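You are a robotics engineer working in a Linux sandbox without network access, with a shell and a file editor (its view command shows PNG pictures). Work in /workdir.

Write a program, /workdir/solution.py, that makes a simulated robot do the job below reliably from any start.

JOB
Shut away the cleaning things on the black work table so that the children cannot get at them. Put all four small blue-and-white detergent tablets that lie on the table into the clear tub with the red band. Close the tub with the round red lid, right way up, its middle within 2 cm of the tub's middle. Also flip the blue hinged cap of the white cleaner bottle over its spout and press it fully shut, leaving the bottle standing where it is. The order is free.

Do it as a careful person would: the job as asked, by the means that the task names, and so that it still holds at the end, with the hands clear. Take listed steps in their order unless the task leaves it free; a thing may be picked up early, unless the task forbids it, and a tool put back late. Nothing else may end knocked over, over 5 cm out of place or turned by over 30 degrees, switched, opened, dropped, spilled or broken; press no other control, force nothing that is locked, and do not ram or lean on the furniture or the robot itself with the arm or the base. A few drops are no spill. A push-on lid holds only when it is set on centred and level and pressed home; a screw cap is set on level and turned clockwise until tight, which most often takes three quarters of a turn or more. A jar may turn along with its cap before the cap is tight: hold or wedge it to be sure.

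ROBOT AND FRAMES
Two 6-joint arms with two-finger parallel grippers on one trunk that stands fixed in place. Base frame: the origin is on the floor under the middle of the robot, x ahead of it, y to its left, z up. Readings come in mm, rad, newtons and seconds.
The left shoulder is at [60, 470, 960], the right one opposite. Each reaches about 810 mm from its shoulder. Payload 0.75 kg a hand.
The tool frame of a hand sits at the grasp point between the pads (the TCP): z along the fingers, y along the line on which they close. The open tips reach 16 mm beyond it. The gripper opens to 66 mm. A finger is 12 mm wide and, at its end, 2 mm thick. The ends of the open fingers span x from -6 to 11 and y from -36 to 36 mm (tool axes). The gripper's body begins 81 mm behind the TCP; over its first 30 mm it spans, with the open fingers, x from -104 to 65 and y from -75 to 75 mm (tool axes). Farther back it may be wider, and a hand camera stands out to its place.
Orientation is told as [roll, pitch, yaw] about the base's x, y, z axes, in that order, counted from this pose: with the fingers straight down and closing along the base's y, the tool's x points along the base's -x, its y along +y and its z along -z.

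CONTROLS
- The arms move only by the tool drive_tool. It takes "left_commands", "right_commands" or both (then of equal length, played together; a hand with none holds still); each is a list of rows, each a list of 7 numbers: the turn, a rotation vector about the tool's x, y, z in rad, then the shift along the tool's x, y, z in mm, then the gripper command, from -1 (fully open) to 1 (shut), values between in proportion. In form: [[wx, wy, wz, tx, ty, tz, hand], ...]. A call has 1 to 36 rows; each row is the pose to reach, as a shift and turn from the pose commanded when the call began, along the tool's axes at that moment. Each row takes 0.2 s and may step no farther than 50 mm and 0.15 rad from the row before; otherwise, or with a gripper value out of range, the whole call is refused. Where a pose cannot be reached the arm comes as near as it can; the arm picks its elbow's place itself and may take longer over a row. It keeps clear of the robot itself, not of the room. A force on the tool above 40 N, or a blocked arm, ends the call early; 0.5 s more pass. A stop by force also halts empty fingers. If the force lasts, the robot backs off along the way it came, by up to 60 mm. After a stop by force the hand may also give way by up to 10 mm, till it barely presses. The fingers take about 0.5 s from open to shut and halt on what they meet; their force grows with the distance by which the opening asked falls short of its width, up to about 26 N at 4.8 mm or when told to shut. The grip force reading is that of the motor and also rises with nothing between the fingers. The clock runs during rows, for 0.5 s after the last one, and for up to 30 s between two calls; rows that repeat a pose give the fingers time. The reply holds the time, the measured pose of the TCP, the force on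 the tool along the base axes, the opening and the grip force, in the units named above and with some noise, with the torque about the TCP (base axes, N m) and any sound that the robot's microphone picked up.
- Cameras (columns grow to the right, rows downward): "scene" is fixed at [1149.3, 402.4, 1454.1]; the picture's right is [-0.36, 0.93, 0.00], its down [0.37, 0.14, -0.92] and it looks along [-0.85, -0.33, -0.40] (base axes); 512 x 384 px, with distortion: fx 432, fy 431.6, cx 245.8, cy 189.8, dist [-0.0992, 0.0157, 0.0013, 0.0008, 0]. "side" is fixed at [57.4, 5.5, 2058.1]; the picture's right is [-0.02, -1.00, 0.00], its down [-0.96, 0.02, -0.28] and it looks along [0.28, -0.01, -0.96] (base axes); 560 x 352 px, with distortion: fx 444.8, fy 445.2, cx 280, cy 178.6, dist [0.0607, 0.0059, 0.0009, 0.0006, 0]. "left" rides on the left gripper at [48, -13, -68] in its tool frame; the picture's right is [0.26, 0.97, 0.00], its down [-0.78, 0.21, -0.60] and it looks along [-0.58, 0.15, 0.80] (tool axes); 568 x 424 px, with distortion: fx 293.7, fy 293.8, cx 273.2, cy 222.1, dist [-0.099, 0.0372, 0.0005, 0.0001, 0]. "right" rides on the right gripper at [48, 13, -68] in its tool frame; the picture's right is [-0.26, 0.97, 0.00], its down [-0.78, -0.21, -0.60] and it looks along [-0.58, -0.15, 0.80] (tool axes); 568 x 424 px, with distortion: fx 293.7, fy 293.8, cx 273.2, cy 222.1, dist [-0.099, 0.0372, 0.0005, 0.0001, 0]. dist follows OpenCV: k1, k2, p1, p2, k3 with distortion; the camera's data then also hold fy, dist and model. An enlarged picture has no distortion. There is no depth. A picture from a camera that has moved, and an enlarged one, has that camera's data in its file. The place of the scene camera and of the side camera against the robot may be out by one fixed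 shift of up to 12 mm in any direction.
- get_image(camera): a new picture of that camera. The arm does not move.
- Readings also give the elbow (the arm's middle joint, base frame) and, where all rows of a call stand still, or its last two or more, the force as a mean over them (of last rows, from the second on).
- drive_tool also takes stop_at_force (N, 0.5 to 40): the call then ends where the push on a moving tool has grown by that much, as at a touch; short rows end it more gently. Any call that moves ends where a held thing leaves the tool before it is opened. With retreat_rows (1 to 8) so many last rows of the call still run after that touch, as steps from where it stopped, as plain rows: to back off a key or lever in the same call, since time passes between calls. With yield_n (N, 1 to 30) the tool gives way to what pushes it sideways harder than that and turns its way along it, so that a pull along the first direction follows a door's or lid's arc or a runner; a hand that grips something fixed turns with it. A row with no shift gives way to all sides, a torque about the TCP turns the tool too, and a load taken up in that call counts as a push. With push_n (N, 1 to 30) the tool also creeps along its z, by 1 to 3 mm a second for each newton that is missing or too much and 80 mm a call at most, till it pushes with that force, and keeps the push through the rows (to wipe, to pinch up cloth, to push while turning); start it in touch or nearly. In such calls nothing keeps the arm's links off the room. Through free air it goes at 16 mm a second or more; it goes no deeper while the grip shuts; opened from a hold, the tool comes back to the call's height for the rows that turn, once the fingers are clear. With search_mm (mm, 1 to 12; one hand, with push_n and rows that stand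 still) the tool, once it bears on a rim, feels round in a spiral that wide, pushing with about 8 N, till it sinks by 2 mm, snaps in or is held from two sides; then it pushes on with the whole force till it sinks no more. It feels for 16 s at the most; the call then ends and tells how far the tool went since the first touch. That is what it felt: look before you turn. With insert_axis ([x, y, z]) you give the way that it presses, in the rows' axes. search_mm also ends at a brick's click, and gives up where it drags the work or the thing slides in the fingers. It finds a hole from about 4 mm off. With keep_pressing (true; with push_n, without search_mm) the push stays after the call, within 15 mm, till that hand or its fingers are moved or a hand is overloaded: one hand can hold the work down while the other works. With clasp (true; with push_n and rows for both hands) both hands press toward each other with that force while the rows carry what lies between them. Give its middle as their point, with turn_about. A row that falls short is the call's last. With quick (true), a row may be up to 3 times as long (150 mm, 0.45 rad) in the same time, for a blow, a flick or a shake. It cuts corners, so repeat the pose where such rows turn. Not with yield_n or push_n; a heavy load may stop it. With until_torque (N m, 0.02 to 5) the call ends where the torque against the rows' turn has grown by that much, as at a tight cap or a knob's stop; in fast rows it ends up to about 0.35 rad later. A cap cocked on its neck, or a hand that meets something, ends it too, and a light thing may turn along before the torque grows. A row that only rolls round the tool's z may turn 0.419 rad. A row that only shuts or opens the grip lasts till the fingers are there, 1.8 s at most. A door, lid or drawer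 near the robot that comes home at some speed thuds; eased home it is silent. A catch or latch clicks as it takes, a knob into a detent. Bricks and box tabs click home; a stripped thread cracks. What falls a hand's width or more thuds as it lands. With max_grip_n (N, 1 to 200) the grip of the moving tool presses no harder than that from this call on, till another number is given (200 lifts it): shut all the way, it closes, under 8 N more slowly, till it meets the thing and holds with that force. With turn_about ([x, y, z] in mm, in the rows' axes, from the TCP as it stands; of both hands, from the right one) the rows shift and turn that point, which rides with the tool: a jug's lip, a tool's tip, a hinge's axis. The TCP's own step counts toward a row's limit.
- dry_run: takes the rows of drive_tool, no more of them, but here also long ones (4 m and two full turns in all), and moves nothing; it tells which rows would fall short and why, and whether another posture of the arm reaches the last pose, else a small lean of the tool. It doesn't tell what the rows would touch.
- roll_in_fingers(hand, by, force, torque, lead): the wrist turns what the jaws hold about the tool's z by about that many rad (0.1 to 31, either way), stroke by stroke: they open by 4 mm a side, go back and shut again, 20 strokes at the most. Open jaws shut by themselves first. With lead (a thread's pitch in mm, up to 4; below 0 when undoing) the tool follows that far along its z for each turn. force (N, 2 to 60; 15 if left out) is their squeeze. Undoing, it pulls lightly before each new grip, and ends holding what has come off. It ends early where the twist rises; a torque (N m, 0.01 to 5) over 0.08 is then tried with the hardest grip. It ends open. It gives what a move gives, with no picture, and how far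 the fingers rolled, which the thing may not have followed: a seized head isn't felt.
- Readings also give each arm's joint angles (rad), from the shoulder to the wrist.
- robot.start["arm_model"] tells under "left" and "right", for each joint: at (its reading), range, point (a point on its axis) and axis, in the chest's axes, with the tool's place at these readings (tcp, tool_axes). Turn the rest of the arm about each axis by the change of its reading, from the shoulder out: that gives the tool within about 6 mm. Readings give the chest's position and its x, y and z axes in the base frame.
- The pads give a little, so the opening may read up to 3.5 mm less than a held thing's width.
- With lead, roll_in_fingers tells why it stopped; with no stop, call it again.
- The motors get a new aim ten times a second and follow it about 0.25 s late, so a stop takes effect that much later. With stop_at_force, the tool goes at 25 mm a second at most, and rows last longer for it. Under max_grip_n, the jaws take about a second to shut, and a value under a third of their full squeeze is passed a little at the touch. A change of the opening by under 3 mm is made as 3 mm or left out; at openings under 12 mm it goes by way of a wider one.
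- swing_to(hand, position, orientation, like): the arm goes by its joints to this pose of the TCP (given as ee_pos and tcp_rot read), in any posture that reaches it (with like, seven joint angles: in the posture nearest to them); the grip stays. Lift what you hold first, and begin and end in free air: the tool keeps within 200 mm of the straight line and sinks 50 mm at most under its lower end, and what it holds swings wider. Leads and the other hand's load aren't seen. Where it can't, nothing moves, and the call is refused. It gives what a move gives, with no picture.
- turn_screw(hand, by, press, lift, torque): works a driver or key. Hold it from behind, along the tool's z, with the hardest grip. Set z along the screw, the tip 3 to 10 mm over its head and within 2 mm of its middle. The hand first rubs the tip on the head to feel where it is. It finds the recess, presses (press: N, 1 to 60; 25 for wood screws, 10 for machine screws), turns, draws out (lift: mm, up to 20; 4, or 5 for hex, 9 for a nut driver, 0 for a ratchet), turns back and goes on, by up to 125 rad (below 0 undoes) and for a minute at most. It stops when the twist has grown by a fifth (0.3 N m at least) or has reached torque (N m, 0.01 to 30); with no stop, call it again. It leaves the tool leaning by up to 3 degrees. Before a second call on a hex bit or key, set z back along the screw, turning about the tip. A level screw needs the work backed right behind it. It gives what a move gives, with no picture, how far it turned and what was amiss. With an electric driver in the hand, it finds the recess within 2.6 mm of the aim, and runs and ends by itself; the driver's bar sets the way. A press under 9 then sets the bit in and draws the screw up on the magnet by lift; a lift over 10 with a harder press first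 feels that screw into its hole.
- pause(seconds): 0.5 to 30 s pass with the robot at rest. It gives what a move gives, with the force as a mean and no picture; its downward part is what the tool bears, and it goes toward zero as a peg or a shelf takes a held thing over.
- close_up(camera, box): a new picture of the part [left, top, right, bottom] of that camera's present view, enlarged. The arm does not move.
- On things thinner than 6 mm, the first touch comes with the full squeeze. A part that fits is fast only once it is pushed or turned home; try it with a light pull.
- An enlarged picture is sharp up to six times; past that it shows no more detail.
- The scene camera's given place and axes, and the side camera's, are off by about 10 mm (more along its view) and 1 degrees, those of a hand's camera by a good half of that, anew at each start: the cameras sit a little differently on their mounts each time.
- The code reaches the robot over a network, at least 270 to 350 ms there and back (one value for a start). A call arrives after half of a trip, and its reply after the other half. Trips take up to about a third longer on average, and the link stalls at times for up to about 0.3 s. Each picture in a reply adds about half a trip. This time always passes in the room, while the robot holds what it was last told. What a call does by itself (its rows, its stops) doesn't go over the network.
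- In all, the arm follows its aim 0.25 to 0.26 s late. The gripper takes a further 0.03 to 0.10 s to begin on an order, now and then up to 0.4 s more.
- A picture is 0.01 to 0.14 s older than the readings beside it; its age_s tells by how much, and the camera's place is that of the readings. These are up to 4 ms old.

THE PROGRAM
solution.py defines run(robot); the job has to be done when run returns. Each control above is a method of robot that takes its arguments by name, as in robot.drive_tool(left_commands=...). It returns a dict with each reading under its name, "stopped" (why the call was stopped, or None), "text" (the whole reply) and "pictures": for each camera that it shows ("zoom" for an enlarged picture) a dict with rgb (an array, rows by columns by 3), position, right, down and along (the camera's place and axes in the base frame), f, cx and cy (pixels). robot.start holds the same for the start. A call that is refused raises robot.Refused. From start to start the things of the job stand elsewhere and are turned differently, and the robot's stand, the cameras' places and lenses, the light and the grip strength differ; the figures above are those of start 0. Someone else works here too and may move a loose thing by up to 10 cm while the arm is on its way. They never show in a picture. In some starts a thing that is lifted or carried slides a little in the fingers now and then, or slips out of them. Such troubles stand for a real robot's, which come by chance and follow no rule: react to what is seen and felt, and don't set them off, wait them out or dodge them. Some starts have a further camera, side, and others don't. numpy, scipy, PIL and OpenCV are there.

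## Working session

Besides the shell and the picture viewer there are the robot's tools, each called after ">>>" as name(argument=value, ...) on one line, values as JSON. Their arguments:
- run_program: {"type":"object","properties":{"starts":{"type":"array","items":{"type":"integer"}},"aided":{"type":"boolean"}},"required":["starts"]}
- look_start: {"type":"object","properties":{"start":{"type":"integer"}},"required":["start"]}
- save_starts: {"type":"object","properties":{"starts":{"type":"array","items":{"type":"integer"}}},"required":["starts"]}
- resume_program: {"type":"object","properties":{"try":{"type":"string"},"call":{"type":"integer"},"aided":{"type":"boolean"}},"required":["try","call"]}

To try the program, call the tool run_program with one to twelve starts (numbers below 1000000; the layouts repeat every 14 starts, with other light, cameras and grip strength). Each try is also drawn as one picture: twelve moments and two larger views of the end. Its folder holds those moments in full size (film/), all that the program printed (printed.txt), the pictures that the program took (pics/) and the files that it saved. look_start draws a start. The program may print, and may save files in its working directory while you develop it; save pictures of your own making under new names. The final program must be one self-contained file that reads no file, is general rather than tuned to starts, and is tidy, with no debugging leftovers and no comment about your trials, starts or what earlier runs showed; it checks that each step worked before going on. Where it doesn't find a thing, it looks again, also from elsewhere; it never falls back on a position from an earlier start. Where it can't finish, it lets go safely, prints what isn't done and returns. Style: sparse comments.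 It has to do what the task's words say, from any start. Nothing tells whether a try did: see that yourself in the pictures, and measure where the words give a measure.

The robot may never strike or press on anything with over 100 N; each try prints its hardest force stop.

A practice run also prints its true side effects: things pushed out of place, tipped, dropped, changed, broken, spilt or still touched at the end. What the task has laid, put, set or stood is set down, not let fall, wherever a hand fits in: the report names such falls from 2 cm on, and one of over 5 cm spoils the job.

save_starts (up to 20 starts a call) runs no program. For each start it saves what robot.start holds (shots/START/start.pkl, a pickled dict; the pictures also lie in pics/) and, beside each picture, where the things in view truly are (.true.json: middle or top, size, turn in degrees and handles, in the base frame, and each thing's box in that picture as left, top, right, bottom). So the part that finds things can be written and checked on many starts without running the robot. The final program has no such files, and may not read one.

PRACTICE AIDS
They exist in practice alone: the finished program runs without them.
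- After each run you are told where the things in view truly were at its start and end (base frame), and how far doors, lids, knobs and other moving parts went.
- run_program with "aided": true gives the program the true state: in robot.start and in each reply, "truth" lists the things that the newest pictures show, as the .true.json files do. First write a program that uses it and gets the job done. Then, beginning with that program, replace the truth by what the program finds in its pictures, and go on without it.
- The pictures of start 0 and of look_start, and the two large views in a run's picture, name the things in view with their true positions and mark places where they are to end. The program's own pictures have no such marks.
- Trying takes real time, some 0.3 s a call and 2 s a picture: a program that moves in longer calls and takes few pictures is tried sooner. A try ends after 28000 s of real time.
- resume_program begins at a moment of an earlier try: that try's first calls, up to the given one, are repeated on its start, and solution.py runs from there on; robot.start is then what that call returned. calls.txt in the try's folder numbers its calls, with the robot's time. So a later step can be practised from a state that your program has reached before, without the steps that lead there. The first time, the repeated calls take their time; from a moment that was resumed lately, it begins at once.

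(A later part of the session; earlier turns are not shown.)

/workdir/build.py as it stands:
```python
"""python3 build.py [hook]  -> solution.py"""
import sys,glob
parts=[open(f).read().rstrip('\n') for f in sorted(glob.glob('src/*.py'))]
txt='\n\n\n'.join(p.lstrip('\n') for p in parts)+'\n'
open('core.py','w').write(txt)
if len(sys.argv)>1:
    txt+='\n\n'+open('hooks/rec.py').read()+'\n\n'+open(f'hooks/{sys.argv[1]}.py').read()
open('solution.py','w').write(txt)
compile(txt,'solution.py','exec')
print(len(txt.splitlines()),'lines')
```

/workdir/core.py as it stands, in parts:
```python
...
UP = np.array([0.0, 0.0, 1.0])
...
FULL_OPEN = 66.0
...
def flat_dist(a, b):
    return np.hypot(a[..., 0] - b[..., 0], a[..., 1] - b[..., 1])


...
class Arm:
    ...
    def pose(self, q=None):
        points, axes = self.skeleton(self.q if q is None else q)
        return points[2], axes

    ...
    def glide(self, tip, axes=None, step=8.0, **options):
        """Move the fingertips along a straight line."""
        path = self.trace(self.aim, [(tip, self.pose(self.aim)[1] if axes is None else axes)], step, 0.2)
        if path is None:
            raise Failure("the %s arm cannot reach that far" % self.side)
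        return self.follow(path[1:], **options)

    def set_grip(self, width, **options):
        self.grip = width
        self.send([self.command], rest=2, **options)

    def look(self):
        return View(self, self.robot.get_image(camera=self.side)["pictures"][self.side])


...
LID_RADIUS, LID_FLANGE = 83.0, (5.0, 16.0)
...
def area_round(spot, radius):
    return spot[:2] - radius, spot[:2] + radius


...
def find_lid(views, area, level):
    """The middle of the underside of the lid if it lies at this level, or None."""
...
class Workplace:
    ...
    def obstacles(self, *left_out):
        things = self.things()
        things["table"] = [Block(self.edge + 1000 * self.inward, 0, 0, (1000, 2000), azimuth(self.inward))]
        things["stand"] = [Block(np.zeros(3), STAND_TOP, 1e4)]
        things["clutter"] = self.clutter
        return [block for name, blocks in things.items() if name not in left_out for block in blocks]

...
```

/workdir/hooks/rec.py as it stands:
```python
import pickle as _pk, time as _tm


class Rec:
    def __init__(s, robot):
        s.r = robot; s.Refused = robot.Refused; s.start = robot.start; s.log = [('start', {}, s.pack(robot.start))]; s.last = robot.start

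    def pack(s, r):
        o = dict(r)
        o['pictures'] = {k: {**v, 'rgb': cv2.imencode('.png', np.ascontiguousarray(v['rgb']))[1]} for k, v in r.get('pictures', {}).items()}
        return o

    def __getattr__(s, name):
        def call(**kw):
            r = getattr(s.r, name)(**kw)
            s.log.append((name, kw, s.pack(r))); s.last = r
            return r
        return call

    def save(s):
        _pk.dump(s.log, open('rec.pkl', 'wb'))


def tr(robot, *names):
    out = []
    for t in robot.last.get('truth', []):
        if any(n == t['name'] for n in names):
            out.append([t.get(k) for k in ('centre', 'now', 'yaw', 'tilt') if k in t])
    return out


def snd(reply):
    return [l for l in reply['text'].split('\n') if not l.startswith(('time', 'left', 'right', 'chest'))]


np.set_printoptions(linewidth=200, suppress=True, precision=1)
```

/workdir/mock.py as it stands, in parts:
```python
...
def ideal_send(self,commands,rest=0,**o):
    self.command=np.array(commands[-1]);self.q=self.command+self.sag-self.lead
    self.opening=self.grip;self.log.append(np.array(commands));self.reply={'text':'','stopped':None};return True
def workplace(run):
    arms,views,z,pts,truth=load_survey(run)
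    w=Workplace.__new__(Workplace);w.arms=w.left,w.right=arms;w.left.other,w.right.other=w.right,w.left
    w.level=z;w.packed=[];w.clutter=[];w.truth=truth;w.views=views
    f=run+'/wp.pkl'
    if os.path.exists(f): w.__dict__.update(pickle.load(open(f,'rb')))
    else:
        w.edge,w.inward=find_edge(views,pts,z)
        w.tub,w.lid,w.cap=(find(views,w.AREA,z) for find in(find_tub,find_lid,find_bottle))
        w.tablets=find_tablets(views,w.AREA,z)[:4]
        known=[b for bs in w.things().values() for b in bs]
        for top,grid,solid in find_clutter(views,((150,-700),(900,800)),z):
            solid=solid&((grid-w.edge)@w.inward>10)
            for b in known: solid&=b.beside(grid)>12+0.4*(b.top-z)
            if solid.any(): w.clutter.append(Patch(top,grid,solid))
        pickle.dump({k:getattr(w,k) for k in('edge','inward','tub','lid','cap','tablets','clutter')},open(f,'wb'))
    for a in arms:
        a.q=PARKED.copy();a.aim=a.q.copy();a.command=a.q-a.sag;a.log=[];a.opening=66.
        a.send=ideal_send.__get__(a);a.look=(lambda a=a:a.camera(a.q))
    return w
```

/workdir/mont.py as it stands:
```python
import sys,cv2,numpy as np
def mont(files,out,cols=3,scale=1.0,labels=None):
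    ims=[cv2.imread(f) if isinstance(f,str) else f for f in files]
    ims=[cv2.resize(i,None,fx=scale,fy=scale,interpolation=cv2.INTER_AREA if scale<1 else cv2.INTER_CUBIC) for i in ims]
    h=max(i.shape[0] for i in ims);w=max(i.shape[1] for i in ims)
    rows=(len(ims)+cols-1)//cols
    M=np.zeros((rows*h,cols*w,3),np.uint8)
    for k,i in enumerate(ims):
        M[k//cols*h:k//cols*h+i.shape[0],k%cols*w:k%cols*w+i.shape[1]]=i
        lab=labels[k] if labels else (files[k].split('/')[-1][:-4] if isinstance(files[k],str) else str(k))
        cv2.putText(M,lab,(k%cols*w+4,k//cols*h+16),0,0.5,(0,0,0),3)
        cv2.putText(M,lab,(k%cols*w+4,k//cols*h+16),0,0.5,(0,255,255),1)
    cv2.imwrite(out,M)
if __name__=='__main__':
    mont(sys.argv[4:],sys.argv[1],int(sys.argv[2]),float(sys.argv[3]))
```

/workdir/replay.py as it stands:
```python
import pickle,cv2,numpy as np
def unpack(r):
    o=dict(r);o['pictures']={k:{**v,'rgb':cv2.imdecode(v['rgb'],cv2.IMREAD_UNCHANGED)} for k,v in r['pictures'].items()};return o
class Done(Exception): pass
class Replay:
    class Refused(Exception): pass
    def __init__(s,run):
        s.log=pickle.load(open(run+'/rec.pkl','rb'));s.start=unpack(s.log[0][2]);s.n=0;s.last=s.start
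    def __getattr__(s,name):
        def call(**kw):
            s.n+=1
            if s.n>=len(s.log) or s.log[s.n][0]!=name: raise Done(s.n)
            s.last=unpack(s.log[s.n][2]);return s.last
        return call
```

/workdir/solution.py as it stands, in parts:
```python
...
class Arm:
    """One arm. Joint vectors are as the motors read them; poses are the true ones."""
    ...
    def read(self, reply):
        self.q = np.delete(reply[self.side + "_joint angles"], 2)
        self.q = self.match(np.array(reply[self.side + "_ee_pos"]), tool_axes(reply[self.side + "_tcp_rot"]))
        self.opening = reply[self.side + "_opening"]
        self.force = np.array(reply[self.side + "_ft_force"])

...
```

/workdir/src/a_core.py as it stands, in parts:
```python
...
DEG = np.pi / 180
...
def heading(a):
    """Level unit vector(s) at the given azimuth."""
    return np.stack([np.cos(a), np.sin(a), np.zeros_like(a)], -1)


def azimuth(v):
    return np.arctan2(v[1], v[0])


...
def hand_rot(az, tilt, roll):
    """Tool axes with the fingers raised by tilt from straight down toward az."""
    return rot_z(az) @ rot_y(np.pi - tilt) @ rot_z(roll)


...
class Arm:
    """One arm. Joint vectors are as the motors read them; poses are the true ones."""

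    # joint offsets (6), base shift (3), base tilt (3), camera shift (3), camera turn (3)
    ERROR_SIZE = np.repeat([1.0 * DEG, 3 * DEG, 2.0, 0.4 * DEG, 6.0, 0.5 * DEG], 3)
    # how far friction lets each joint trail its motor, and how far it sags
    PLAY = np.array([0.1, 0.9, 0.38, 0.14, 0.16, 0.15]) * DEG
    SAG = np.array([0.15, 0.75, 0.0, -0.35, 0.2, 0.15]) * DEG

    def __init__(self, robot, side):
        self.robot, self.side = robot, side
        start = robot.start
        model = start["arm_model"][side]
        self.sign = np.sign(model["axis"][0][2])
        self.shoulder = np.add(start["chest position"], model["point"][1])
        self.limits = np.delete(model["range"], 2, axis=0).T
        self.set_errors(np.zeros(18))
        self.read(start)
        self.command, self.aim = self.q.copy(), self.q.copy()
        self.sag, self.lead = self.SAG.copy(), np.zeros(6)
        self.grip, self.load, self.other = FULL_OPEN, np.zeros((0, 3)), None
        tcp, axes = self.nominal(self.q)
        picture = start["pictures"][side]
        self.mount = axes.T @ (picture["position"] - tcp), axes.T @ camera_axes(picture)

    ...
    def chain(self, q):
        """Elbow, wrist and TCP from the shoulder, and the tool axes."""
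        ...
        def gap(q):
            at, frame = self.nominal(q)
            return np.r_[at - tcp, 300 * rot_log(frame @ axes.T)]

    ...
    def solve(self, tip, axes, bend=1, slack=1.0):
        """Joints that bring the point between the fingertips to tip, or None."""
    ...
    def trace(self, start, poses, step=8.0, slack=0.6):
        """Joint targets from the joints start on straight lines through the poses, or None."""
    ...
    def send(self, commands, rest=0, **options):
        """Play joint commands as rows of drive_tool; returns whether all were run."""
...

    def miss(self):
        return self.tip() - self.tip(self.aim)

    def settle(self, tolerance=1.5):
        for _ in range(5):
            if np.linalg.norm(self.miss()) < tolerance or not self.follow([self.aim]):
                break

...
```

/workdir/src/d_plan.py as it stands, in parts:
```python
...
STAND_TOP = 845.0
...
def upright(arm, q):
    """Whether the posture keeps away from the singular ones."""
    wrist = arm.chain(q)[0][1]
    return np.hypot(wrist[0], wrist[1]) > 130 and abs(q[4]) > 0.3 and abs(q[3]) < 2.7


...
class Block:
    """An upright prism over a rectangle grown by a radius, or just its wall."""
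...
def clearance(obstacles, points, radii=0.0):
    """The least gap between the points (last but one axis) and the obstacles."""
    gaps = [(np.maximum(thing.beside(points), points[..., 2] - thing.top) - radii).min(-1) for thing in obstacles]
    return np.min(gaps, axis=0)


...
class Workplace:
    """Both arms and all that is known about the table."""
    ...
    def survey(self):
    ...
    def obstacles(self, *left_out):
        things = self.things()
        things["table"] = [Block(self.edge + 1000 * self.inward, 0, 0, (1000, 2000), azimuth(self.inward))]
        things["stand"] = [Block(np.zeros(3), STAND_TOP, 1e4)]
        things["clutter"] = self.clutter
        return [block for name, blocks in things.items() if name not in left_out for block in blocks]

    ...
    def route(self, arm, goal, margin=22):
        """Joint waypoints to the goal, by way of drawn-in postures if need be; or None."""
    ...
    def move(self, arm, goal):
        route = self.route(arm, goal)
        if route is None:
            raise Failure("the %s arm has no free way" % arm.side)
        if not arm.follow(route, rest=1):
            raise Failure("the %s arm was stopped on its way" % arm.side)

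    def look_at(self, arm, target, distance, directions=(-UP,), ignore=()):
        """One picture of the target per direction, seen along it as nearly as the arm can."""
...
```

```bash
cd /workdir && cat > rerun.py <<'E'
"""rerun a recorded try's own program against its recording"""
import sys,types,io,contextlib,os
import numpy as np
from replay import *
def load(run,src=None):
    m=types.ModuleType('sol');exec(compile(open(src or run+'/solution.py').read(),'sol','exec'),m.__dict__)
    m.Rec=lambda r:r
    return m
def play(m,run,quiet=True):
    R=Replay(run);R.save=lambda:None;m.R=R
    with contextlib.redirect_stdout(io.StringIO() if quiet else sys.stdout):
        try: m.run(R)
        except Done: pass
    return R
def lags(run):
    m=load(run);log=[];f=m.Arm.follow
    def follow(s,path,**k):
        q0=s.q.copy();sag=s.sag.copy();r=f(s,path,**k);log.append((s.side,len(path),q0,np.array(path),s.q.copy(),s.command.copy(),s.lead.copy(),sag,s.miss(),k.get('free',True),r));return r
    m.Arm.follow=follow;play(m,run);return log
E
cat > t.py <<'E'
from rerun import *
np.set_printoptions(linewidth=220,suppress=True,precision=2,sign=' ',floatmode='fixed')
for run in ('runs/012_start14','runs/012_start17'):
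    for side,n,q0,path,q,c,lead,sag,miss,free,r in lags(run)[25:]:
        print(side[0],n,'%2d'%free,'dq',np.degrees(path[-1]-(path[-2] if n>1 else q0)).clip(-9,9).round(1),'err',np.degrees(q-path[-1]),'q-c',np.degrees(q-c),miss.round(0))
    print()
E
python3 t.py
```

```text
r 1  1 dq [-4.3  9.0  8.4  9.0  3.2 -9.0] err [-0.2 -0.6  1.0 -0.2 -0.8 -0.1] q-c [ 0.1 -0.4 -0.2 -1.0 -0.5  0.4] [ 2.0 -2.0 -0.0]
r 1  1 dq [ 0.2  0.6 -1.0  0.2  0.8  0.1] err [-0.1  0.4 -0.4  0.2  0.3  0.2] q-c [-0.2 -0.1  0.2 -0.8 -0.2  0.3] [ 1.0 -1.0 -1.0]
r 5  1 dq [ 0.6  0.1 -0.3  0.0 -0.6  0.1] err [ 0.1  0.4 -0.6 -0.0  0.0  0.3] q-c [-0.1  0.3 -0.4 -0.9  0.1  0.6] [ 1.0  1.0 -0.0]
r 5  1 dq [ 0.6  0.2 -0.5  0.0 -0.6  0.2] err [ 0.0 -0.4  0.8 -0.2 -0.2 -0.6] q-c [-0.1 -0.1  0.4 -1.0 -0.1 -0.0] [-0.0 -0.0 -1.0]
r 5  0 dq [ 0.1 -0.8  0.7 -0.0 -0.1  0.1] err [-0.0  1.6 -1.4  0.1  0.3  0.8] q-c [-0.1  3.3 -1.8 -0.7  0.2  0.7] [ 3.0  1.0 -7.0]
r 5  0 dq [ 0.1 -0.8 -0.2 -1.6 -0.2  1.3] err [-0.0  1.5 -1.2  0.1  0.4  0.6] q-c [-0.2  3.2 -0.8 -0.6  0.4  0.6] [ 3.0  1.0 -8.0]
r 5  0 dq [ 0.1 -0.5 -0.6 -1.9  0.1  1.5] err [ 0.0  0.9 -0.4  0.1  0.3  0.4] q-c [-0.1  2.6 -0.0 -0.6 -0.1  0.4] [ 2.0  1.0 -6.0]
r 5  0 dq [ 0.3 -0.8  0.4 -1.8  0.1  0.8] err [-0.0  0.7 -0.1  0.3  0.4 -0.1] q-c [-0.1  2.4 -0.5 -0.4  0.0 -0.1] [ 1.0  1.0 -5.0]
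r 5  0 dq [ 0.1 -0.9  1.9 -0.1 -0.5 -0.9] err [ 0.2  0.6 -0.1  0.2  0.2 -0.0] q-c [ 0.0  2.3 -0.5 -0.6  0.1  0.3] [-0.0  2.0 -5.0]
r 5  0 dq [-0.3  0.3 -1.6 -0.0  0.7  1.1] err [ 0.2  0.4 -0.8  0.1  0.4  0.5] q-c [ 0.3  0.3 -0.4 -0.6 -0.1  0.5] [-2.0  2.0  1.0]
r 5  0 dq [-0.3  0.8 -2.6  0.0  0.9  1.5] err [ 0.3  0.6 -1.2  0.1  0.6  0.5] q-c [ 0.4  0.5 -0.8 -0.9  0.2  0.5] [-2.0  2.0  0.0]
r 3  1 dq [ 0.0  9.0 -9.0  0.0 -7.9  0.0] err [ 0.5  0.9 -1.8  0.1  1.7  0.1] q-c [ 0.4  0.8 -1.4 -0.6  1.6  0.1] [-5.0  3.0 -0.0]
r 1  1 dq [-0.5 -0.9  1.8 -0.1 -1.7 -0.1] err [ 0.2  0.2  0.8 -0.2 -0.5  0.1] q-c [ 0.8  2.8 -1.4 -0.8  1.2  0.5] [ 1.0  2.0 -7.0]
r 1  1 dq [-0.2 -0.2 -0.8  0.2  0.5 -0.1] err [-0.3 -0.3 -0.2  0.4 -0.1 -0.4] q-c [ 0.5  2.5 -0.8 -0.7  0.8  0.1] [-0.0 -1.0  5.0]
r 1  1 dq [ 0.3  0.3  0.2 -0.4  0.1  0.4] err [-0.2 -0.6  0.9  0.1 -0.5  0.0] q-c [ 0.1  0.1 -0.6 -0.3  0.2 -0.2] [ 1.0 -2.0  1.0]
r 1  1 dq [ 0.2  0.6 -0.9 -0.1  0.5 -0.0] err [ 0.1  0.5 -0.7 -0.2  0.5  0.1] q-c [ 0.2  0.6 -0.6 -0.5  0.7  0.2] [ 0.0  1.0 -1.0]
r 1  1 dq [-0.1 -0.5  0.7  0.2 -0.5 -0.1] err [ 0.0  0.4 -0.3  0.1  0.1  0.2] q-c [ 0.4  2.8 -1.7 -0.7  1.1  0.3] [ 1.0  1.0 -3.0]
r 2  1 dq [-0.0 -0.9  2.5 -0.0 -1.6  0.0] err [-0.1 -0.6  1.4  0.0 -0.8 -0.1] q-c [ 0.4  2.2 -0.3 -0.5  0.3  0.2] [ 0.0 -1.0 -2.0]
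r 1  1 dq [ 0.1  0.6 -1.4 -0.0  0.8  0.1] err [-0.0 -0.5 -0.0 -0.1 -0.1 -0.0] q-c [ 0.2 -0.0  0.5 -0.6 -0.1  0.0] [-1.0 -2.0  5.0]
r 1  1 dq [ 0.0  0.5  0.0  0.1  0.1  0.0] err [ 0.0  0.0 -0.1  0.1  0.2 -0.0] q-c [ 0.2 -0.0  0.0 -0.8  0.1 -0.0] [-1.0  0.0 -0.0]
r 8  1 dq [-0.0 -0.4  1.7 -0.0 -1.3  0.0] err [-0.1  0.3 -0.6  0.2  0.1 -0.1] q-c [ 0.2  2.1 -0.9 -0.3  0.6 -0.2] [ 1.0  1.0  1.0]
r 1  0 dq [ 0.1  0.1  0.9 -0.2  0.5  0.1] err [ 0.0 -0.7  0.1 -0.1 -0.8  0.5] q-c [ 0.3 -0.4 -0.8 -0.3 -0.6  0.4] [ 0.0  0.0  8.0]
r 1  0 dq [-0.0  1.1  0.2  0.1  1.5 -0.5] err [ 0.1 -1.1 -0.2 -0.2 -0.9  0.5] q-c [ 0.4 -0.8 -1.1 -0.5 -0.6  0.5] [-0.0 -0.0 15.0]
r 11  0 dq [ 0.0  1.1 -2.8 -0.0  1.8 -0.0] err [ 0.1 -1.1  2.2  0.1 -1.2  0.1] q-c [ 0.1 -0.9  2.1 -0.4 -0.9  0.2] [-2.0 -0.0 -1.0]
r 1  1 dq [-9.0 -9.0  9.0 -0.2  9.0 -9.0] err [-0.5 -1.0  0.3  0.3 -0.6 -0.3] q-c [-0.2  1.1 -0.6  0.0 -0.3 -0.1] [-2.0 -1.0  3.0]

r 2  1 dq [ 0.0  6.4 -0.4  0.0 -4.9  0.0] err [-0.1  0.2 -0.0 -0.1  0.1 -0.2] q-c [-0.1  0.3 -0.4 -0.7  0.2  0.5] [ 1.0 -0.0 -2.0]
r 1  1 dq [ 0.1 -0.2  0.0  0.1 -0.1  0.2] err [ 0.0  0.2  0.1  0.0 -0.5 -0.0] q-c [-0.1  2.3 -0.7 -0.6 -0.3  0.2] [ 2.0  0.0 -3.0]
r 1  1 dq [-0.0 -0.2 -0.1 -0.0  0.5  0.0] err [ 0.1  0.2  0.1 -0.1 -0.0  0.0] q-c [ 0.2  2.4 -0.3 -0.4 -0.7  0.2] [ 0.0  1.0 -3.0]
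r 1  1 dq [-0.1 -0.2 -0.1  0.1  0.0 -0.0] err [ 0.0  0.0 -0.1 -0.2  0.1  0.1] q-c [ 0.2  2.5 -0.5 -0.9 -0.6  0.6] [-1.0  1.0 -0.0]
r 5  1 dq [ 0.6  0.6 -1.1 -0.1 -0.6  0.5] err [-0.3 -0.4  0.5  0.3  0.7 -0.3] q-c [-0.2  0.3 -0.0 -0.4  0.5 -0.0] [-2.0 -3.0  3.0]
r 5  1 dq [ 0.5  0.7 -1.3 -0.2 -0.6  0.6] err [ 0.0  0.2 -0.3 -0.1 -0.1  0.3] q-c [-0.2  0.4 -0.3 -0.5  0.3  0.3] [ 1.0  0.0  0.0]
r 5  0 dq [ 0.1 -0.8  0.7 -0.0 -0.1  0.1] err [ 0.0  0.5 -0.1 -0.3 -0.2  0.3] q-c [-0.2  2.8 -1.2 -0.8  0.2  0.6] [ 2.0  1.0 -7.0]
r 5  0 dq [ 0.1 -0.9 -0.4 -2.8 -0.3  2.6] err [-0.0  0.5  0.5  0.3 -0.2 -0.3] q-c [-0.2  2.8  0.1 -0.2  0.2 -0.0] [ 2.0  1.0 -9.0]
r 5  0 dq [ 0.2 -0.6 -0.7 -2.8  0.3  2.5] err [ 0.0  0.7  0.0  0.2 -0.2 -0.3] q-c [-0.2  3.0 -0.3 -0.4 -0.2  0.0] [ 3.0  1.0 -8.0]
r 5  0 dq [ 0.4 -0.8  0.3 -2.3  0.4  1.5] err [ 0.1  0.2  0.4 -0.1 -0.3 -0.2] q-c [-0.1  2.5 -0.7 -0.6 -0.3  0.2] [ 1.0  1.0 -5.0]
r 5  0 dq [-0.2 -0.1 -0.8 -0.3  0.6  0.8] err [ 0.2  0.4  0.2 -0.1  0.1  0.1] q-c [ 0.2  2.6 -0.1 -0.6  0.1  0.5] [-0.0  2.0 -6.0]
r 5  0 dq [-0.2  0.0 -1.1 -0.3  0.7  0.9] err [ 0.2  0.5  0.6  0.3 -0.1 -0.8] q-c [ 0.2  2.5  0.2 -0.2 -0.0 -0.5] [ 1.0  3.0 -8.0]
r 4  0 dq [-0.2  0.2 -1.5 -0.3  0.8  1.0] err [ 0.3  0.3  0.3  0.0 -0.1 -0.5] q-c [ 0.3  0.8  0.0 -0.5 -0.1 -0.2] [-0.0  3.0 -6.0]
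r 3  1 dq [ 0.0  5.7 -4.7  0.0 -5.1  0.0] err [ 0.4 -0.3  0.7 -0.1  0.2 -0.4] q-c [ 0.2  0.1  0.3 -0.6  0.5 -0.0] [-4.0  2.0 -2.0]
r 1  1 dq [-0.4  0.3 -0.7  0.1 -0.2  0.4] err [-0.0  0.2 -0.5  0.3  0.2 -0.2] q-c [ 0.4  0.3 -0.2 -0.6  0.7 -0.3] [-0.0  1.0  1.0]
r 2  1 dq [-0.0 -0.8  2.4 -0.0 -1.5  0.0] err [-0.0  0.8 -0.4 -0.2  0.2  0.4] q-c [ 0.2  2.9 -1.3 -0.5  1.0  0.1] [ 3.0  1.0 -7.0]
r 1  1 dq [ 0.0 -0.8  0.4  0.2 -0.2 -0.4] err [-0.0 -0.6  0.9  0.3 -0.6 -0.3] q-c [ 0.2  2.4 -0.5 -0.5  0.3  0.1] [-1.0  0.0  1.0]
r 1  1 dq [ 0.0  0.6 -0.9 -0.3  0.6  0.3] err [-0.1 -0.4 -0.1 -0.2 -0.1 -0.1] q-c [ 0.1  0.2  0.2 -0.4 -0.1 -0.3] [-0.0 -2.0  6.0]
r 1  1 dq [ 0.1  0.4  0.1  0.2  0.1  0.1] err [ 0.0  0.1 -0.2 -0.0  0.3  0.2] q-c [ 0.1  0.3 -0.6 -0.7  0.2 -0.0] [-0.0 -0.0 -1.0]
r 1  1 dq [-0.0 -0.1  0.2  0.0 -0.3 -0.2] err [ 0.0  0.3 -0.1  0.2  0.1  0.2] q-c [ 0.2  1.4 -0.7 -0.5  0.6  0.5] [-0.0  1.0 -3.0]
r 1  1 dq [-0.0 -0.3  0.1 -0.2 -0.1 -0.2] err [ 0.1  0.2  0.1 -0.2  0.0 -0.0] q-c [ 0.4  2.3 -0.7 -0.4  0.6  0.5] [ 1.0  1.0 -3.0]
r 8  1 dq [-0.0 -0.4  1.6 -0.0 -1.2  0.0] err [ 0.0  0.1 -0.2 -0.2 -0.1 -0.0] q-c [ 0.4  2.4 -0.9 -0.6  0.6  0.1] [ 1.0  0.0  0.0]
r 1  0 dq [-0.0  0.3  0.5  0.2  0.8  0.0] err [-0.1 -0.4 -0.4  0.0 -0.6 -0.1] q-c [ 0.3  0.2 -1.2 -0.5 -0.4  0.2] [ 1.0  0.0  9.0]
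r 1  0 dq [ 0.1  0.8  0.7 -0.0  1.4  0.0] err [-0.1 -0.9 -0.7  0.3 -0.9 -0.0] q-c [ 0.3 -0.3 -1.6 -0.3 -0.7  0.3] [  1.0   0.0  18.0]
r 11  0 dq [ 0.0  1.0 -2.7  0.0  1.7 -0.0] err [-0.0 -0.5  0.3  0.7 -0.2 -0.7] q-c [ 0.1  0.1  0.2 -0.2  0.0 -0.2] [-2.0  1.0  4.0]
r 1  1 dq [-9.0 -9.0  9.0  2.3  9.0 -9.0] err [-0.1 -1.5  0.5  0.9 -0.6 -0.1] q-c [ 0.3  0.9 -0.3 -0.0 -0.4  0.3] [-4.0  3.0  4.0]
```

```bash
cd /workdir && python3 - <<'E'
s=open('src/a_core.py').read()
a=s.index('    # how far friction');b=s.index('    def __init__(self, robot, side)')
s=s[:a]+'\n'+s[b:]
s=s.replace("self.sag, self.lead = self.SAG.copy(), np.zeros(6)","self.drift, self.lead = np.zeros(6), np.zeros(6)")
a=s.index('    def follow(');b=s.index('    def miss(')
s=s[:a]+'''    def softness(self, q):
        """How far friction lets each joint trail its motor, and how far it sags."""
        lever = np.linalg.norm([0, 0.6, 0.4] @ self.chain(q)[0][:, :2]) / 460
        return (np.array([0.1, max(lever, 0.5), 0.42, 0.14, 0.18, 0.15]) * DEG,
                np.array([0.15, lever, -0.1, -0.4, 0.2, 0.15]) * DEG + self.drift)

    def follow(self, path, free=True, **options):
        """Run through joint targets, leading each motor by its play.

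        A free move, which touches nothing, also corrects the estimate of the sag.
        """
        commands = []
        for before, q in zip([self.q if free else self.aim, *path], path):
            play, sag = self.softness(q)
            self.lead = np.clip(self.lead + self.G1 * (q - before), -play, play)
            commands.append(q - sag + self.lead)
        if not self.send(commands, **options):
            return False
        self.aim = path[-1]
        if free:
            error = self.q - self.aim
            self.lead = np.where(np.abs(self.lead) < play, np.clip(self.lead - error, -play, play), self.lead)
            self.drift = np.clip(self.drift + self.G2 * (self.q - self.command + self.lead - sag), -2 * DEG, 2 * DEG)
        return True

'''+s[b:]
s=s.replace('''
    def __init__(self, robot, side)''','''    G1, G2 = 8, 0.6

    def __init__(self, robot, side)''')
open('src/a_core.py','w').write(s)
s=open('mock.py').read()
s=s.replace("self.q=self.command+self.sag-self.lead","self.q=self.command+self.softness(self.command)[1]-self.lead").replace("a.command=a.q-a.sag","a.command=a.q.copy()")
open('mock.py','w').write(s)
E
cat > hooks/exp3.py <<'E'
def run(robot):
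    robot = Rec(robot)
    try:
        arms = Arm(robot, 'left'), Arm(robot, 'right'); arms[0].other, arms[1].other = arms[1], arms[0]
        arm = arms[0]
        log = []
        spots = [((380, 250), 0, 0), ((340, -20), 15, 60), ((520, 100), 20, 150), ((330, 380), 0, -70), ((580, 120), 28, -150), ((450, 200), 10, 100), ((320, 100), 5, -30), ((560, 300), 10, 30)]
        for G1, G2 in ((8, 1), (8, .6), (8, .35), (4, .6), (2, .6)):
            Arm.G1, Arm.G2 = G1, G2
            res = []
            for xy, tilt, roll in spots:
                tip = np.array([*xy, 1040.]); axes = hand_rot(azimuth(tip - arm.shoulder), (tilt + 8) * DEG, roll * DEG)
                path = arm.trace(arm.solve(tip - 60 * axes[:, 2], axes), [(tip, axes)], 6)
                if not path: continue
                arm.follow(path[:1], rest=1)
                m = [arm.miss()]
                arm.follow(path[1:5]); m.append(arm.miss())
                arm.follow(path[5:]); m.append(arm.miss())
                for k in range(5):
                    arm.follow([arm.aim]); m.append(arm.miss())
                arm.follow(path[::-1], free=False); m.append(arm.miss())
                res.append(m)
            res = np.array(res); log.append(res)
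            print(G1, G2, len(res), np.linalg.norm(res, axis=2).mean(0), np.linalg.norm(res, axis=2).max(0), res[..., 2].mean(0))
        _pk.dump(log, open('sv.pkl', 'wb'))
    finally:
        robot.save()
E
python3 build.py exp3
```

```text
1067 lines
```

>>> run_program(starts=[14,17], aided=true)

```text
start 14: the program ran to its end; ended at 654 s after 360 calls; force stops 0; side effects: none; picture: runs/013_start14/film.png
truly, at the start (base frame, mm): detergent tablet middle [339.0, -39.0, 936.0], turned -159.0 degrees; detergent tub middle [519.0, 75.0, 966.0], turned -99.0 degrees; detergent tablet middle [323.0, 107.0, 936.0], turned -94.0 degrees; detergent tablet middle [603.0, 237.0, 936.0], turned -112.0 degrees; detergent tablet middle [380.0, -87.0, 936.0], turned 4.0 degrees; red tub lid middle [407.0, 359.0, 937.0], turned 120.0 degrees; cream cleaner flip lid middle [530.0, -70.0, 1142.0], turned to 150.0 degrees (shut 0.0, open 150.0); brass pestle middle [575.0, 635.0, 998.0], turned -90.0 degrees; sour cherry middle [593.0, 401.0, 942.0], turned -90.0 degrees; sour cherry middle [593.0, 378.0, 942.0], turned -90.0 degrees; saucer middle [605.0, 390.0, 937.0], turned -90.0 degrees; sour cherry middle [616.0, 401.0, 942.0], turned -90.0 degrees; side plate middle [620.0, -455.0, 937.0], turned -90.0 degrees; sour cherry middle [616.0, 378.0, 942.0], turned -90.0 degrees; brass mortar middle [640.0, 540.0, 964.0], turned -90.0 degrees; pomegranate half middle [650.0, -294.0, 947.0], turned -90.0 degrees
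truly, at the end (base frame, mm): detergent tablet middle [339.0, -39.0, 936.0], turned -159.0 degrees; detergent tub middle [519.0, 75.0, 966.0], turned -99.0 degrees; detergent tablet middle [323.0, 107.0, 936.0], turned -94.0 degrees; detergent tablet middle [603.0, 237.0, 936.0], turned -112.0 degrees; detergent tablet middle [380.0, -87.0, 936.0], turned 4.0 degrees; red tub lid middle [407.0, 359.0, 937.0], turned 120.0 degrees; cream cleaner flip lid middle [530.0, -70.0, 1142.0], turned to 150.0 degrees (shut 0.0, open 150.0); sour cherry middle [593.0, 378.0, 942.0], turned -90.0 degrees; sour cherry middle [616.0, 378.0, 942.0], turned -90.0 degrees; sour cherry middle [593.0, 401.0, 942.0], turned -90.0 degrees; saucer middle [605.0, 390.0, 937.0], turned -90.0 degrees; cherry stoner plunger middle [730.0, 380.0, 1071.0], slid to -0.0 (shut 0.0, open 22.0); sour cherry middle [616.0, 401.0, 942.0], turned -90.0 degrees; cherry stoner middle [750.0, 380.0, 991.0], turned -90.0 degrees; brass mortar middle [640.0, 540.0, 964.0], turned -90.0 degrees; nutcracker middle [815.0, 210.0, 960.0], turned -90.0 degrees
truly, parts that move: cream cleaner flip lid turns from 0 (shut) to 150 (open) degrees: 150 at the start, 150 to 150 on the way, 150 at the end; cherry stoner plunger slides from 0 (shut) to 22 (open) mm: -0 at the start, -0 to -0 on the way, -0 at the end
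8 1 8 [2.8 1.6 1.7 2.3 1.2 2.1 1.7 1.4 1.9] [6.2 2.9 3.8 5.2 2.3 3.8 4.4 3.5 2.8] [ 0.3 -0.4  0.5 -1.9 -0.4  0.5  0.2 -0.7  0. ]
8 0.6 8 [3.  1.7 1.2 1.8 2.6 1.5 1.7 1.4 1.5] [4.5 3.4 2.3 4.  4.2 3.1 5.6 2.5 2.5] [ 0.1  0.7  0.  -1.  -1.7  0.7  0.3  0.8  0.4]
8 0.35 8 [1.8 1.8 1.7 1.9 1.1 1.6 1.6 1.5 1.2] [3.9 3.9 2.6 6.  1.9 3.7 3.1 4.4 2.4] [-0.2  0.2 -0.3 -1.3 -0.1  0.2 -0.5 -0.9 -0.3]
4 0.6 8 [2.7 1.4 1.5 1.6 1.2 1.9 1.9 1.4 1.4] [4.5 2.  2.3 4.2 2.6 3.  3.6 4.  3. ] [-0.  -0.2  0.1 -0.9 -0.6 -0.9 -0.6  0.5 -1. ]
2 0.6 8 [2.4 1.9 1.6 2.3 1.3 1.4 1.4 1.8 1.7] [4.8 2.5 3.  7.  1.8 2.2 4.  3.1 2.3] [ 0.2 -0.3  0.3 -1.7 -0.8 -0.5 -0.9 -0.7 -0.5]

start 17: the program ran to its end; ended at 652 s after 360 calls; force stops 0; side effects: none; picture: runs/013_start17/film.png
truly, at the start (base frame, mm): detergent tablet middle [402.0, 17.0, 936.0], turned 44.0 degrees; detergent tub middle [589.0, 80.0, 966.0], turned 82.0 degrees; detergent tablet middle [475.0, 67.0, 936.0], turned -12.0 degrees; detergent tablet middle [651.0, 242.0, 936.0], turned 143.0 degrees; detergent tablet middle [358.0, -114.0, 936.0], turned 174.0 degrees; red tub lid middle [437.0, 313.0, 937.0], turned -156.0 degrees; cream cleaner flip lid middle [580.0, -70.0, 1142.0], turned to 150.0 degrees (shut 0.0, open 150.0); brass pestle middle [625.0, 635.0, 998.0], turned -90.0 degrees; sour cherry middle [643.0, 401.0, 942.0], turned -90.0 degrees; sour cherry middle [643.0, 378.0, 942.0], turned -90.0 degrees; saucer middle [655.0, 390.0, 937.0], turned -90.0 degrees; sour cherry middle [666.0, 401.0, 942.0], turned -90.0 degrees; sour cherry middle [666.0, 378.0, 942.0], turned -90.0 degrees; side plate middle [670.0, -455.0, 937.0], turned -90.0 degrees; brass mortar middle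 [690.0, 540.0, 964.0], turned -90.0 degrees
truly, at the end (base frame, mm): detergent tablet middle [402.0, 17.0, 936.0], turned 44.0 degrees; detergent tub middle [589.0, 80.0, 966.0], turned 82.0 degrees; detergent tablet middle [475.0, 67.0, 936.0], turned -12.0 degrees; detergent tablet middle [651.0, 242.0, 936.0], turned 143.0 degrees; detergent tablet middle [358.0, -114.0, 936.0], turned 174.0 degrees; red tub lid middle [437.0, 313.0, 937.0], turned -156.0 degrees; cream cleaner flip lid middle [580.0, -70.0, 1142.0], turned to 150.0 degrees (shut 0.0, open 150.0); sour cherry middle [643.0, 378.0, 942.0], turned -90.0 degrees; sour cherry middle [643.0, 401.0, 942.0], turned -90.0 degrees; sour cherry middle [666.0, 378.0, 942.0], turned -90.0 degrees; saucer middle [655.0, 390.0, 937.0], turned -90.0 degrees; sour cherry middle [666.0, 401.0, 942.0], turned -90.0 degrees; cherry stoner plunger middle [780.0, 380.0, 1071.0], slid to -0.0 (shut 0.0, open 22.0); cherry stoner middle [800.0, 380.0, 991.0], turned -90.0 degrees; brass mortar middle [690.0, 540.0, 964.0], turned -90.0 degrees; brass pestle middle [625.0, 635.0, 998.0], turned -90.0 degrees
truly, parts that move: cream cleaner flip lid turns from 0 (shut) to 150 (open) degrees: 150 at the start, 150 to 150 on the way, 150 at the end; cherry stoner plunger slides from 0 (shut) to 22 (open) mm: -0 at the start, -0 to -0 on the way, -0 at the end
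8 1 8 [2.4 1.6 0.8 1.7 0.9 1.4 1.6 1.7 1.6] [4.2 2.5 2.  2.2 1.3 1.9 2.6 2.6 2.8] [-0.   0.3 -0.1 -1.4  0.2 -0.4 -1.   1.2 -0.7]
8 0.6 8 [2.5 1.6 1.  1.4 1.  1.4 1.1 0.9 1.8] [4.  2.9 2.1 2.4 1.7 3.2 2.2 1.8 2.6] [-0.8 -0.2  0.2 -1.  -0.4  0.4  0.3  0.1 -1.1]
8 0.35 8 [3.  1.5 1.3 2.1 1.2 0.9 1.5 1.1 1.2] [7.6 2.6 2.4 3.5 2.6 1.4 4.  1.3 1.7] [-0.3 -0.1 -0.4 -1.9 -0.6  0.6  1.2 -0.1 -0.6]
4 0.6 8 [2.4 1.2 1.2 1.5 1.2 1.8 0.7 1.1 1.4] [4.6 2.7 2.7 2.8 2.3 3.4 1.8 2.8 2. ] [-0.2  0.3  0.6 -1.2 -0.8 -1.1 -0.1  0.5 -0.8]
2 0.6 8 [2.6 1.3 1.2 2.  1.9 2.  1.4 1.8 1.3] [4.7 2.5 2.5 3.8 4.  6.  2.4 3.8 2.1] [-0.1 -0.3  0.6 -1.3 -1.2 -0.7 -0.6 -0.6 -0.2]
```

```bash
cd /workdir && python3 - <<'E'
s=open('src/a_core.py').read()
s=s.replace("    G1, G2 = 8, 0.6\n\n","\n").replace("self.G1","4").replace("self.G2","0.5").replace("def settle(self, tolerance=1.5)","def settle(self, tolerance=2.0)")
s=s.replace("\n\n\n    def __init__(self, robot, side)","\n\n    def __init__(self, robot, side)")
open('src/a_core.py','w').write(s)
E
python3 build.py; cat > t.py <<'E'
from mock import *
w=workplace('sv/2');print(w.left.limits,w.edge,w.lid,w.tub)
for k in (2,0,3):
  w=workplace('sv/%d'%k);arm=w.left;obs=w.obstacles('lid','tablets')
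  print('edge',w.edge,'lid',w.lid)
  for y in range(100,451,50):
    row=[]
    for az in range(-45,46,15):
        c=np.array([w.edge[0]+40,y,w.level+10.5]);best='      .       '
        for roll in (90,-90):
            axes=hand_rot(az*DEG,86*DEG,roll*DEG)
            qs=[arm.solve(c-d*heading(az*DEG),axes) for d in (73,115)]
            if all(q is not None for q in qs):
                q=qs[1];r=np.hypot(*arm.chain(q)[0][1][:2])
                best='%3d %3d g%3d m%2d'%(roll,r,min(w.gap(arm,q,obs,36) for q in qs),np.minimum(q-arm.limits[0],arm.limits[1]-q).min()/DEG)
                if roll==90: break
        row.append(best)
    print(y,' | '.join(row))
E
python3 t.py; python3 mont.py v/m.png 2 1.5 runs/012_start14/film/$(ls runs/012_start14/film | head -1) sv/2/pics/000_side.png
```

```text
999 lines
[[-3.05 -1.82  0.03 -3.05 -1.83 -3.05]
 [ 3.05  1.22  3.11  3.05  2.2   3.05]] [224.78  97.5  926.41] [315.1  326.81 926.41] [501.92 147.45 926.41]
edge [224.78  97.5  926.41] lid [315.1  326.81 926.41]
100  90 140 g  7 m13 |  90 222 g 21 m29 |  90 308 g 23 m35 |  90 392 g 23 m26 |  90 471 g 23 m16 |       .        |       .       
150       .        |  90 176 g 21 m20 |  90 262 g 23 m34 |  90 345 g 23 m27 |  90 423 g 23 m17 |  90 493 g 21 m 7 |       .       
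200       .        |  90 134 g 21 m12 |  90 218 g 23 m29 |  90 299 g 23 m27 |  90 375 g 23 m19 |  90 444 g 21 m10 |       .       
250       .        |       .        |  90 178 g 23 m20 |  90 254 g 23 m28 |  90 327 g 23 m21 |  90 395 g 21 m13 |  90 455 g  7 m 4
300       .        |       .        |  90 143 g-13 m14 |  90 212 g 23 m27 |  90 281 g 23 m23 |  90 346 g 21 m16 |  90 405 g  7 m 9
350       .        |       .        |       .        |  90 174 g -5 m20 |  90 236 g 23 m25 |  90 297 g 21 m19 |  90 355 g  7 m13
400  90 163 g-54 m18 |       .        |       .        |  90 144 g-55 m14 |  90 193 g -4 m24 |  90 249 g 21 m22 |  90 305 g  7 m17
450  90 212 g-29 m25 |  90 163 g-51 m18 |       .        |       .        |  90 155 g-53 m16 |  90 203 g -5 m25 |  90 256 g  7 m21
edge [270.42  97.5  929.43] lid [406.71 357.42 929.43]
100  90 139 g  8 m13 |  90 210 g 21 m27 |  90 295 g 26 m40 |  90 381 g 26 m32 |  90 463 g 26 m21 |  90 538 g 20 m 9 |       .       
150       .        |  90 161 g 21 m17 |  90 247 g 26 m34 |  90 332 g 26 m32 |  90 413 g 26 m23 |  90 488 g 21 m12 |       .       
200       .        |  90 113 g 11 m 8 |  90 199 g 26 m25 |  90 284 g 26 m32 |  90 364 g 26 m25 |  90 438 g 21 m15 |  90 505 g  8 m 4
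250       .        |       .        |  90 153 g 26 m16 |  90 236 g 26 m32 |  90 315 g 26 m26 |  90 389 g 21 m18 |  90 455 g  8 m 9
300       .        |       .        |  90 111 g  1 m 7 |  90 190 g 26 m23 |  90 266 g 26 m28 |  90 339 g 21 m21 |  90 405 g  8 m13
350       .        |       .        |       .        |  90 146 g -2 m14 |  90 219 g 26 m29 |  90 289 g 21 m24 |  90 356 g  8 m17
400  90 162 g-42 m17 |       .        |       .        |       .        |  90 172 g  6 m19 |  90 240 g 21 m27 |  90 306 g  8 m21
450  90 212 g -7 m27 |  90 147 g-57 m15 |       .        |       .        |  90 127 g-40 m11 |  90 190 g 17 m23 |  90 256 g  8 m25
edge [322.1   97.5  931.23] lid [432.6  318.64 931.23]
100  90 160 g  7 m13 |  90 214 g 20 m28 |  90 294 g 28 m44 |  90 379 g 28 m37 |  90 463 g 28 m26 |  90 542 g 21 m14 |       .       
150       .        |  90 164 g 20 m18 |  90 244 g 28 m34 |  90 330 g 28 m37 |  90 414 g 28 m28 |  90 493 g 20 m17 |       .       
200       .        |  90 115 g  6 m 8 |  90 194 g 28 m24 |  90 280 g 28 m37 |  90 364 g 28 m30 |  90 443 g 20 m20 |  90 515 g  7 m 8
250       .        |       .        |  90 145 g 25 m14 |  90 231 g 28 m31 |  90 315 g 28 m31 |  90 393 g 19 m23 |  90 466 g  6 m13
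300       .        |       .        |       .        |  90 182 g 28 m21 |  90 265 g 28 m33 |  90 344 g 19 m26 |  90 417 g  6 m17
350  90 132 g-25 m12 |       .        |       .        |  90 133 g 18 m12 |  90 215 g 27 m28 |  90 294 g 18 m28 |  90 368 g  5 m21
400  90 177 g -6 m20 |       .        |       .        |       .        |  90 166 g 27 m18 |  90 244 g 18 m31 |  90 319 g  5 m25
450  90 224 g  3 m30 |  90 145 g-36 m14 |       .        |       .        |  90 116 g  0 m 8 |  90 195 g 17 m24 |  90 271 g  4 m28
```

```bash
cd /workdir && cat > src/g_lid.py <<'E'
# ---------------------------------------------------------------- the lid

LID_INSET, LID_BITE, LID_JAWS = 40.0, 11.0, 36.0


def inset(work, spot):
    return (spot - work.edge) @ work.inward


def plan_push(work, arm, goal):
    """The joint path that slides the lid to the goal with the open fingertips, or None."""
    way = (goal - work.lid) / np.linalg.norm(goal - work.lid)
    obstacles = work.obstacles("lid", "table")
    if clearance(work.obstacles("lid", "table", "stand"), np.linspace(work.lid, goal, 8)[1:] + 5 * UP) < LID_RADIUS + 5:
        return None
    start, end = work.lid - 102 * way + 8 * UP, goal - 85 * way + 8 * UP
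    for tilt, turn in itertools.product((0, 10, 20), (0, np.pi)):
        axes = hand_rot(azimuth(-way), tilt * DEG, turn)
        stops = start, end, end - 10 * way, end - 10 * way + 70 * UP
        path = arm.trace(arm.solve(start + 70 * UP, axes), [(stop, axes) for stop in stops])
        if path and all(work.gap(arm, q, obstacles, FULL_OPEN) > 4 for q in path[::2]):
            return path
    return None


def plan_pinch(work, arm, lid, az):
    """The joint path that brings the level jaws round the lid's rim, or None."""
    obstacles = work.obstacles("lid")
    for roll in (90, -90):
        axes = hand_rot(az, 86 * DEG, roll * DEG)
        bite = lid + np.mean(LID_FLANGE) * UP - (LID_RADIUS - LID_BITE) * heading(az)
        ready = bite - 35 * heading(az)
        path = arm.trace(arm.solve(ready + 110 * UP, axes), [(ready, axes), (bite, axes)], 6.0)
        if path and all(upright(arm, q) and work.gap(arm, q, obstacles, LID_JAWS) > 8 for q in path[::2]):
            return path
    return None
E
python3 - <<'E'
s=open('/workdir/src/d_plan.py').read()
s=s.replace('''[Block(np.zeros(3), STAND_TOP, 1e4)]''','''[Block(np.zeros(3), STAND_TOP, 1e4), Block(np.zeros(3), 2000, 50)]''')
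open('/workdir/src/d_plan.py','w').write(s)
E
cat > hooks/exp4.py <<'E'
def run(robot):
    robot = Rec(robot)
    try:
        w = Workplace(robot); w.survey()
        w.tablets = []
        arm, obs = w.left, w.right
        N = ('red tub lid', 'detergent tub')
        along = np.cross(UP, w.inward)
        goal = w.lid - (inset(w, w.lid) - LID_INSET) * w.inward + (min(w.lid[1], 320) - w.lid[1]) * along
        path = plan_push(w, arm, goal)
        w.move(arm, path[0]); arm.follow(path[1:5]); arm.follow(path[5:10]); print('miss', arm.miss())
        arm.follow(path[10:], free=False)
        vs = [arm.look()] + w.look_at(arm, goal, 230)
        w.lid = find_lid(vs, area_round(goal, 130), w.level)
        print('goal', goal, 'lid', w.lid, inset(w, w.lid), tr(robot, *N))
        az = 15 * DEG
        path = plan_pinch(w, arm, w.lid, az)
        w.look_at(obs, w.lid + [0, 0, 10], 380, [np.array([0, 1, -.3])], ignore=('lid',))
        arm.set_grip(LID_JAWS)
        w.move(arm, path[0]); arm.follow(path[1:12]); arm.follow(path[12:-6]); arm.settle(); arm.look()
        arm.follow(path[-6:]); arm.settle(); print('miss', arm.miss()); obs.look(); arm.look()
        arm.set_grip(0); obs.look(); print('open', arm.opening, arm.miss(), tr(robot, *N))
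        tip = arm.tip(arm.aim)
        arm.glide(tip + 20 * UP, step=4); obs.look(); print('open', arm.opening, arm.miss(), tr(robot, *N))
        arm.glide(tip + 105 * UP + 30 * heading(az)); obs.look(); arm.look(); print('open', arm.opening, arm.miss(), tr(robot, *N))
        goal = w.tub + 80.5 * UP - (LID_RADIUS - LID_BITE) * heading(az)
        w.look_at(obs, w.tub + [0, 0, 70], 300, [np.array([0.6, 1, -.2])], ignore=('lid', 'tub'))
        arm.glide(goal + 35 * UP - 60 * heading(-45 * DEG), step=12); obs.look(); print('open', arm.opening, arm.miss(), tr(robot, *N))
        arm.glide(goal + 25 * UP); arm.settle(); obs.look(); arm.look(); print('open', arm.opening, arm.miss(), tr(robot, *N))
        arm.glide(goal + 3 * UP, step=4); obs.look(); arm.look(); print('open', arm.opening, arm.miss(), tr(robot, *N))
        arm.set_grip(LID_JAWS); obs.look(); print('open', arm.opening, arm.miss(), tr(robot, *N), snd(arm.reply))
        arm.glide(goal + 3 * UP - 45 * heading(az), step=6); obs.look(); arm.look(); print(tr(robot, *N))
    finally:
        robot.save()
E
python3 build.py exp4; cat > t.py <<'E'
from mock import *
for k in range(14):
    w=workplace('sv/%d'%k);arm=w.left;w.tablets=[]
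    along = np.cross(UP, w.inward)
    goal = w.lid - (inset(w, w.lid) - LID_INSET) * w.inward + (min(w.lid[1], 320) - w.lid[1]) * along
    p=plan_push(w,arm,goal);w.lid=goal;pp=plan_pinch(w,arm,goal,15*DEG)
    tip=w.tub + 90 * UP - (LID_RADIUS - LID_BITE) * heading(15*DEG)
    print(k,p and len(p),pp and len(pp),pp and w.route(arm,pp[0]) is not None, pp and arm.trace(pp[-1],[(tip,arm.pose(pp[-1])[1])]) is not None,flat_dist(w.tub,w.cap.top))
E
python3 t.py
```

```text
1111 lines
0 36 26 True True 149.1178082104854
1 30 26 True False 137.73731171880027
2 30 26 True True 179.0753372918681
3 33 26 True True 156.183315290085
4 38 26 True True 200.01460647363075
5 32 26 True True 153.12033829155
6 38 26 True True 162.46282176750006
7 39 26 True True 146.70238723436955
8 32 26 True True 153.52292439090607
9 37 26 True True 150.3880281807348
10 30 26 True True 153.4913574371532
11 37 26 True True 139.37743232710724
12 33 26 True True 179.80472815554248
13 28 26 True True 164.5147365605231
```

```bash
cd /workdir && python3 build.py exp4 && tail -5 solution.py
```

```text
1111 lines
        arm.glide(goal + 3 * UP, step=4); obs.look(); arm.look(); print('open', arm.opening, arm.miss(), tr(robot, *N))
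        arm.set_grip(LID_JAWS); obs.look(); print('open', arm.opening, arm.miss(), tr(robot, *N), snd(arm.reply))
        arm.glide(goal + 3 * UP - 45 * heading(az), step=6); obs.look(); arm.look(); print(tr(robot, *N))
    finally:
        robot.save()
```

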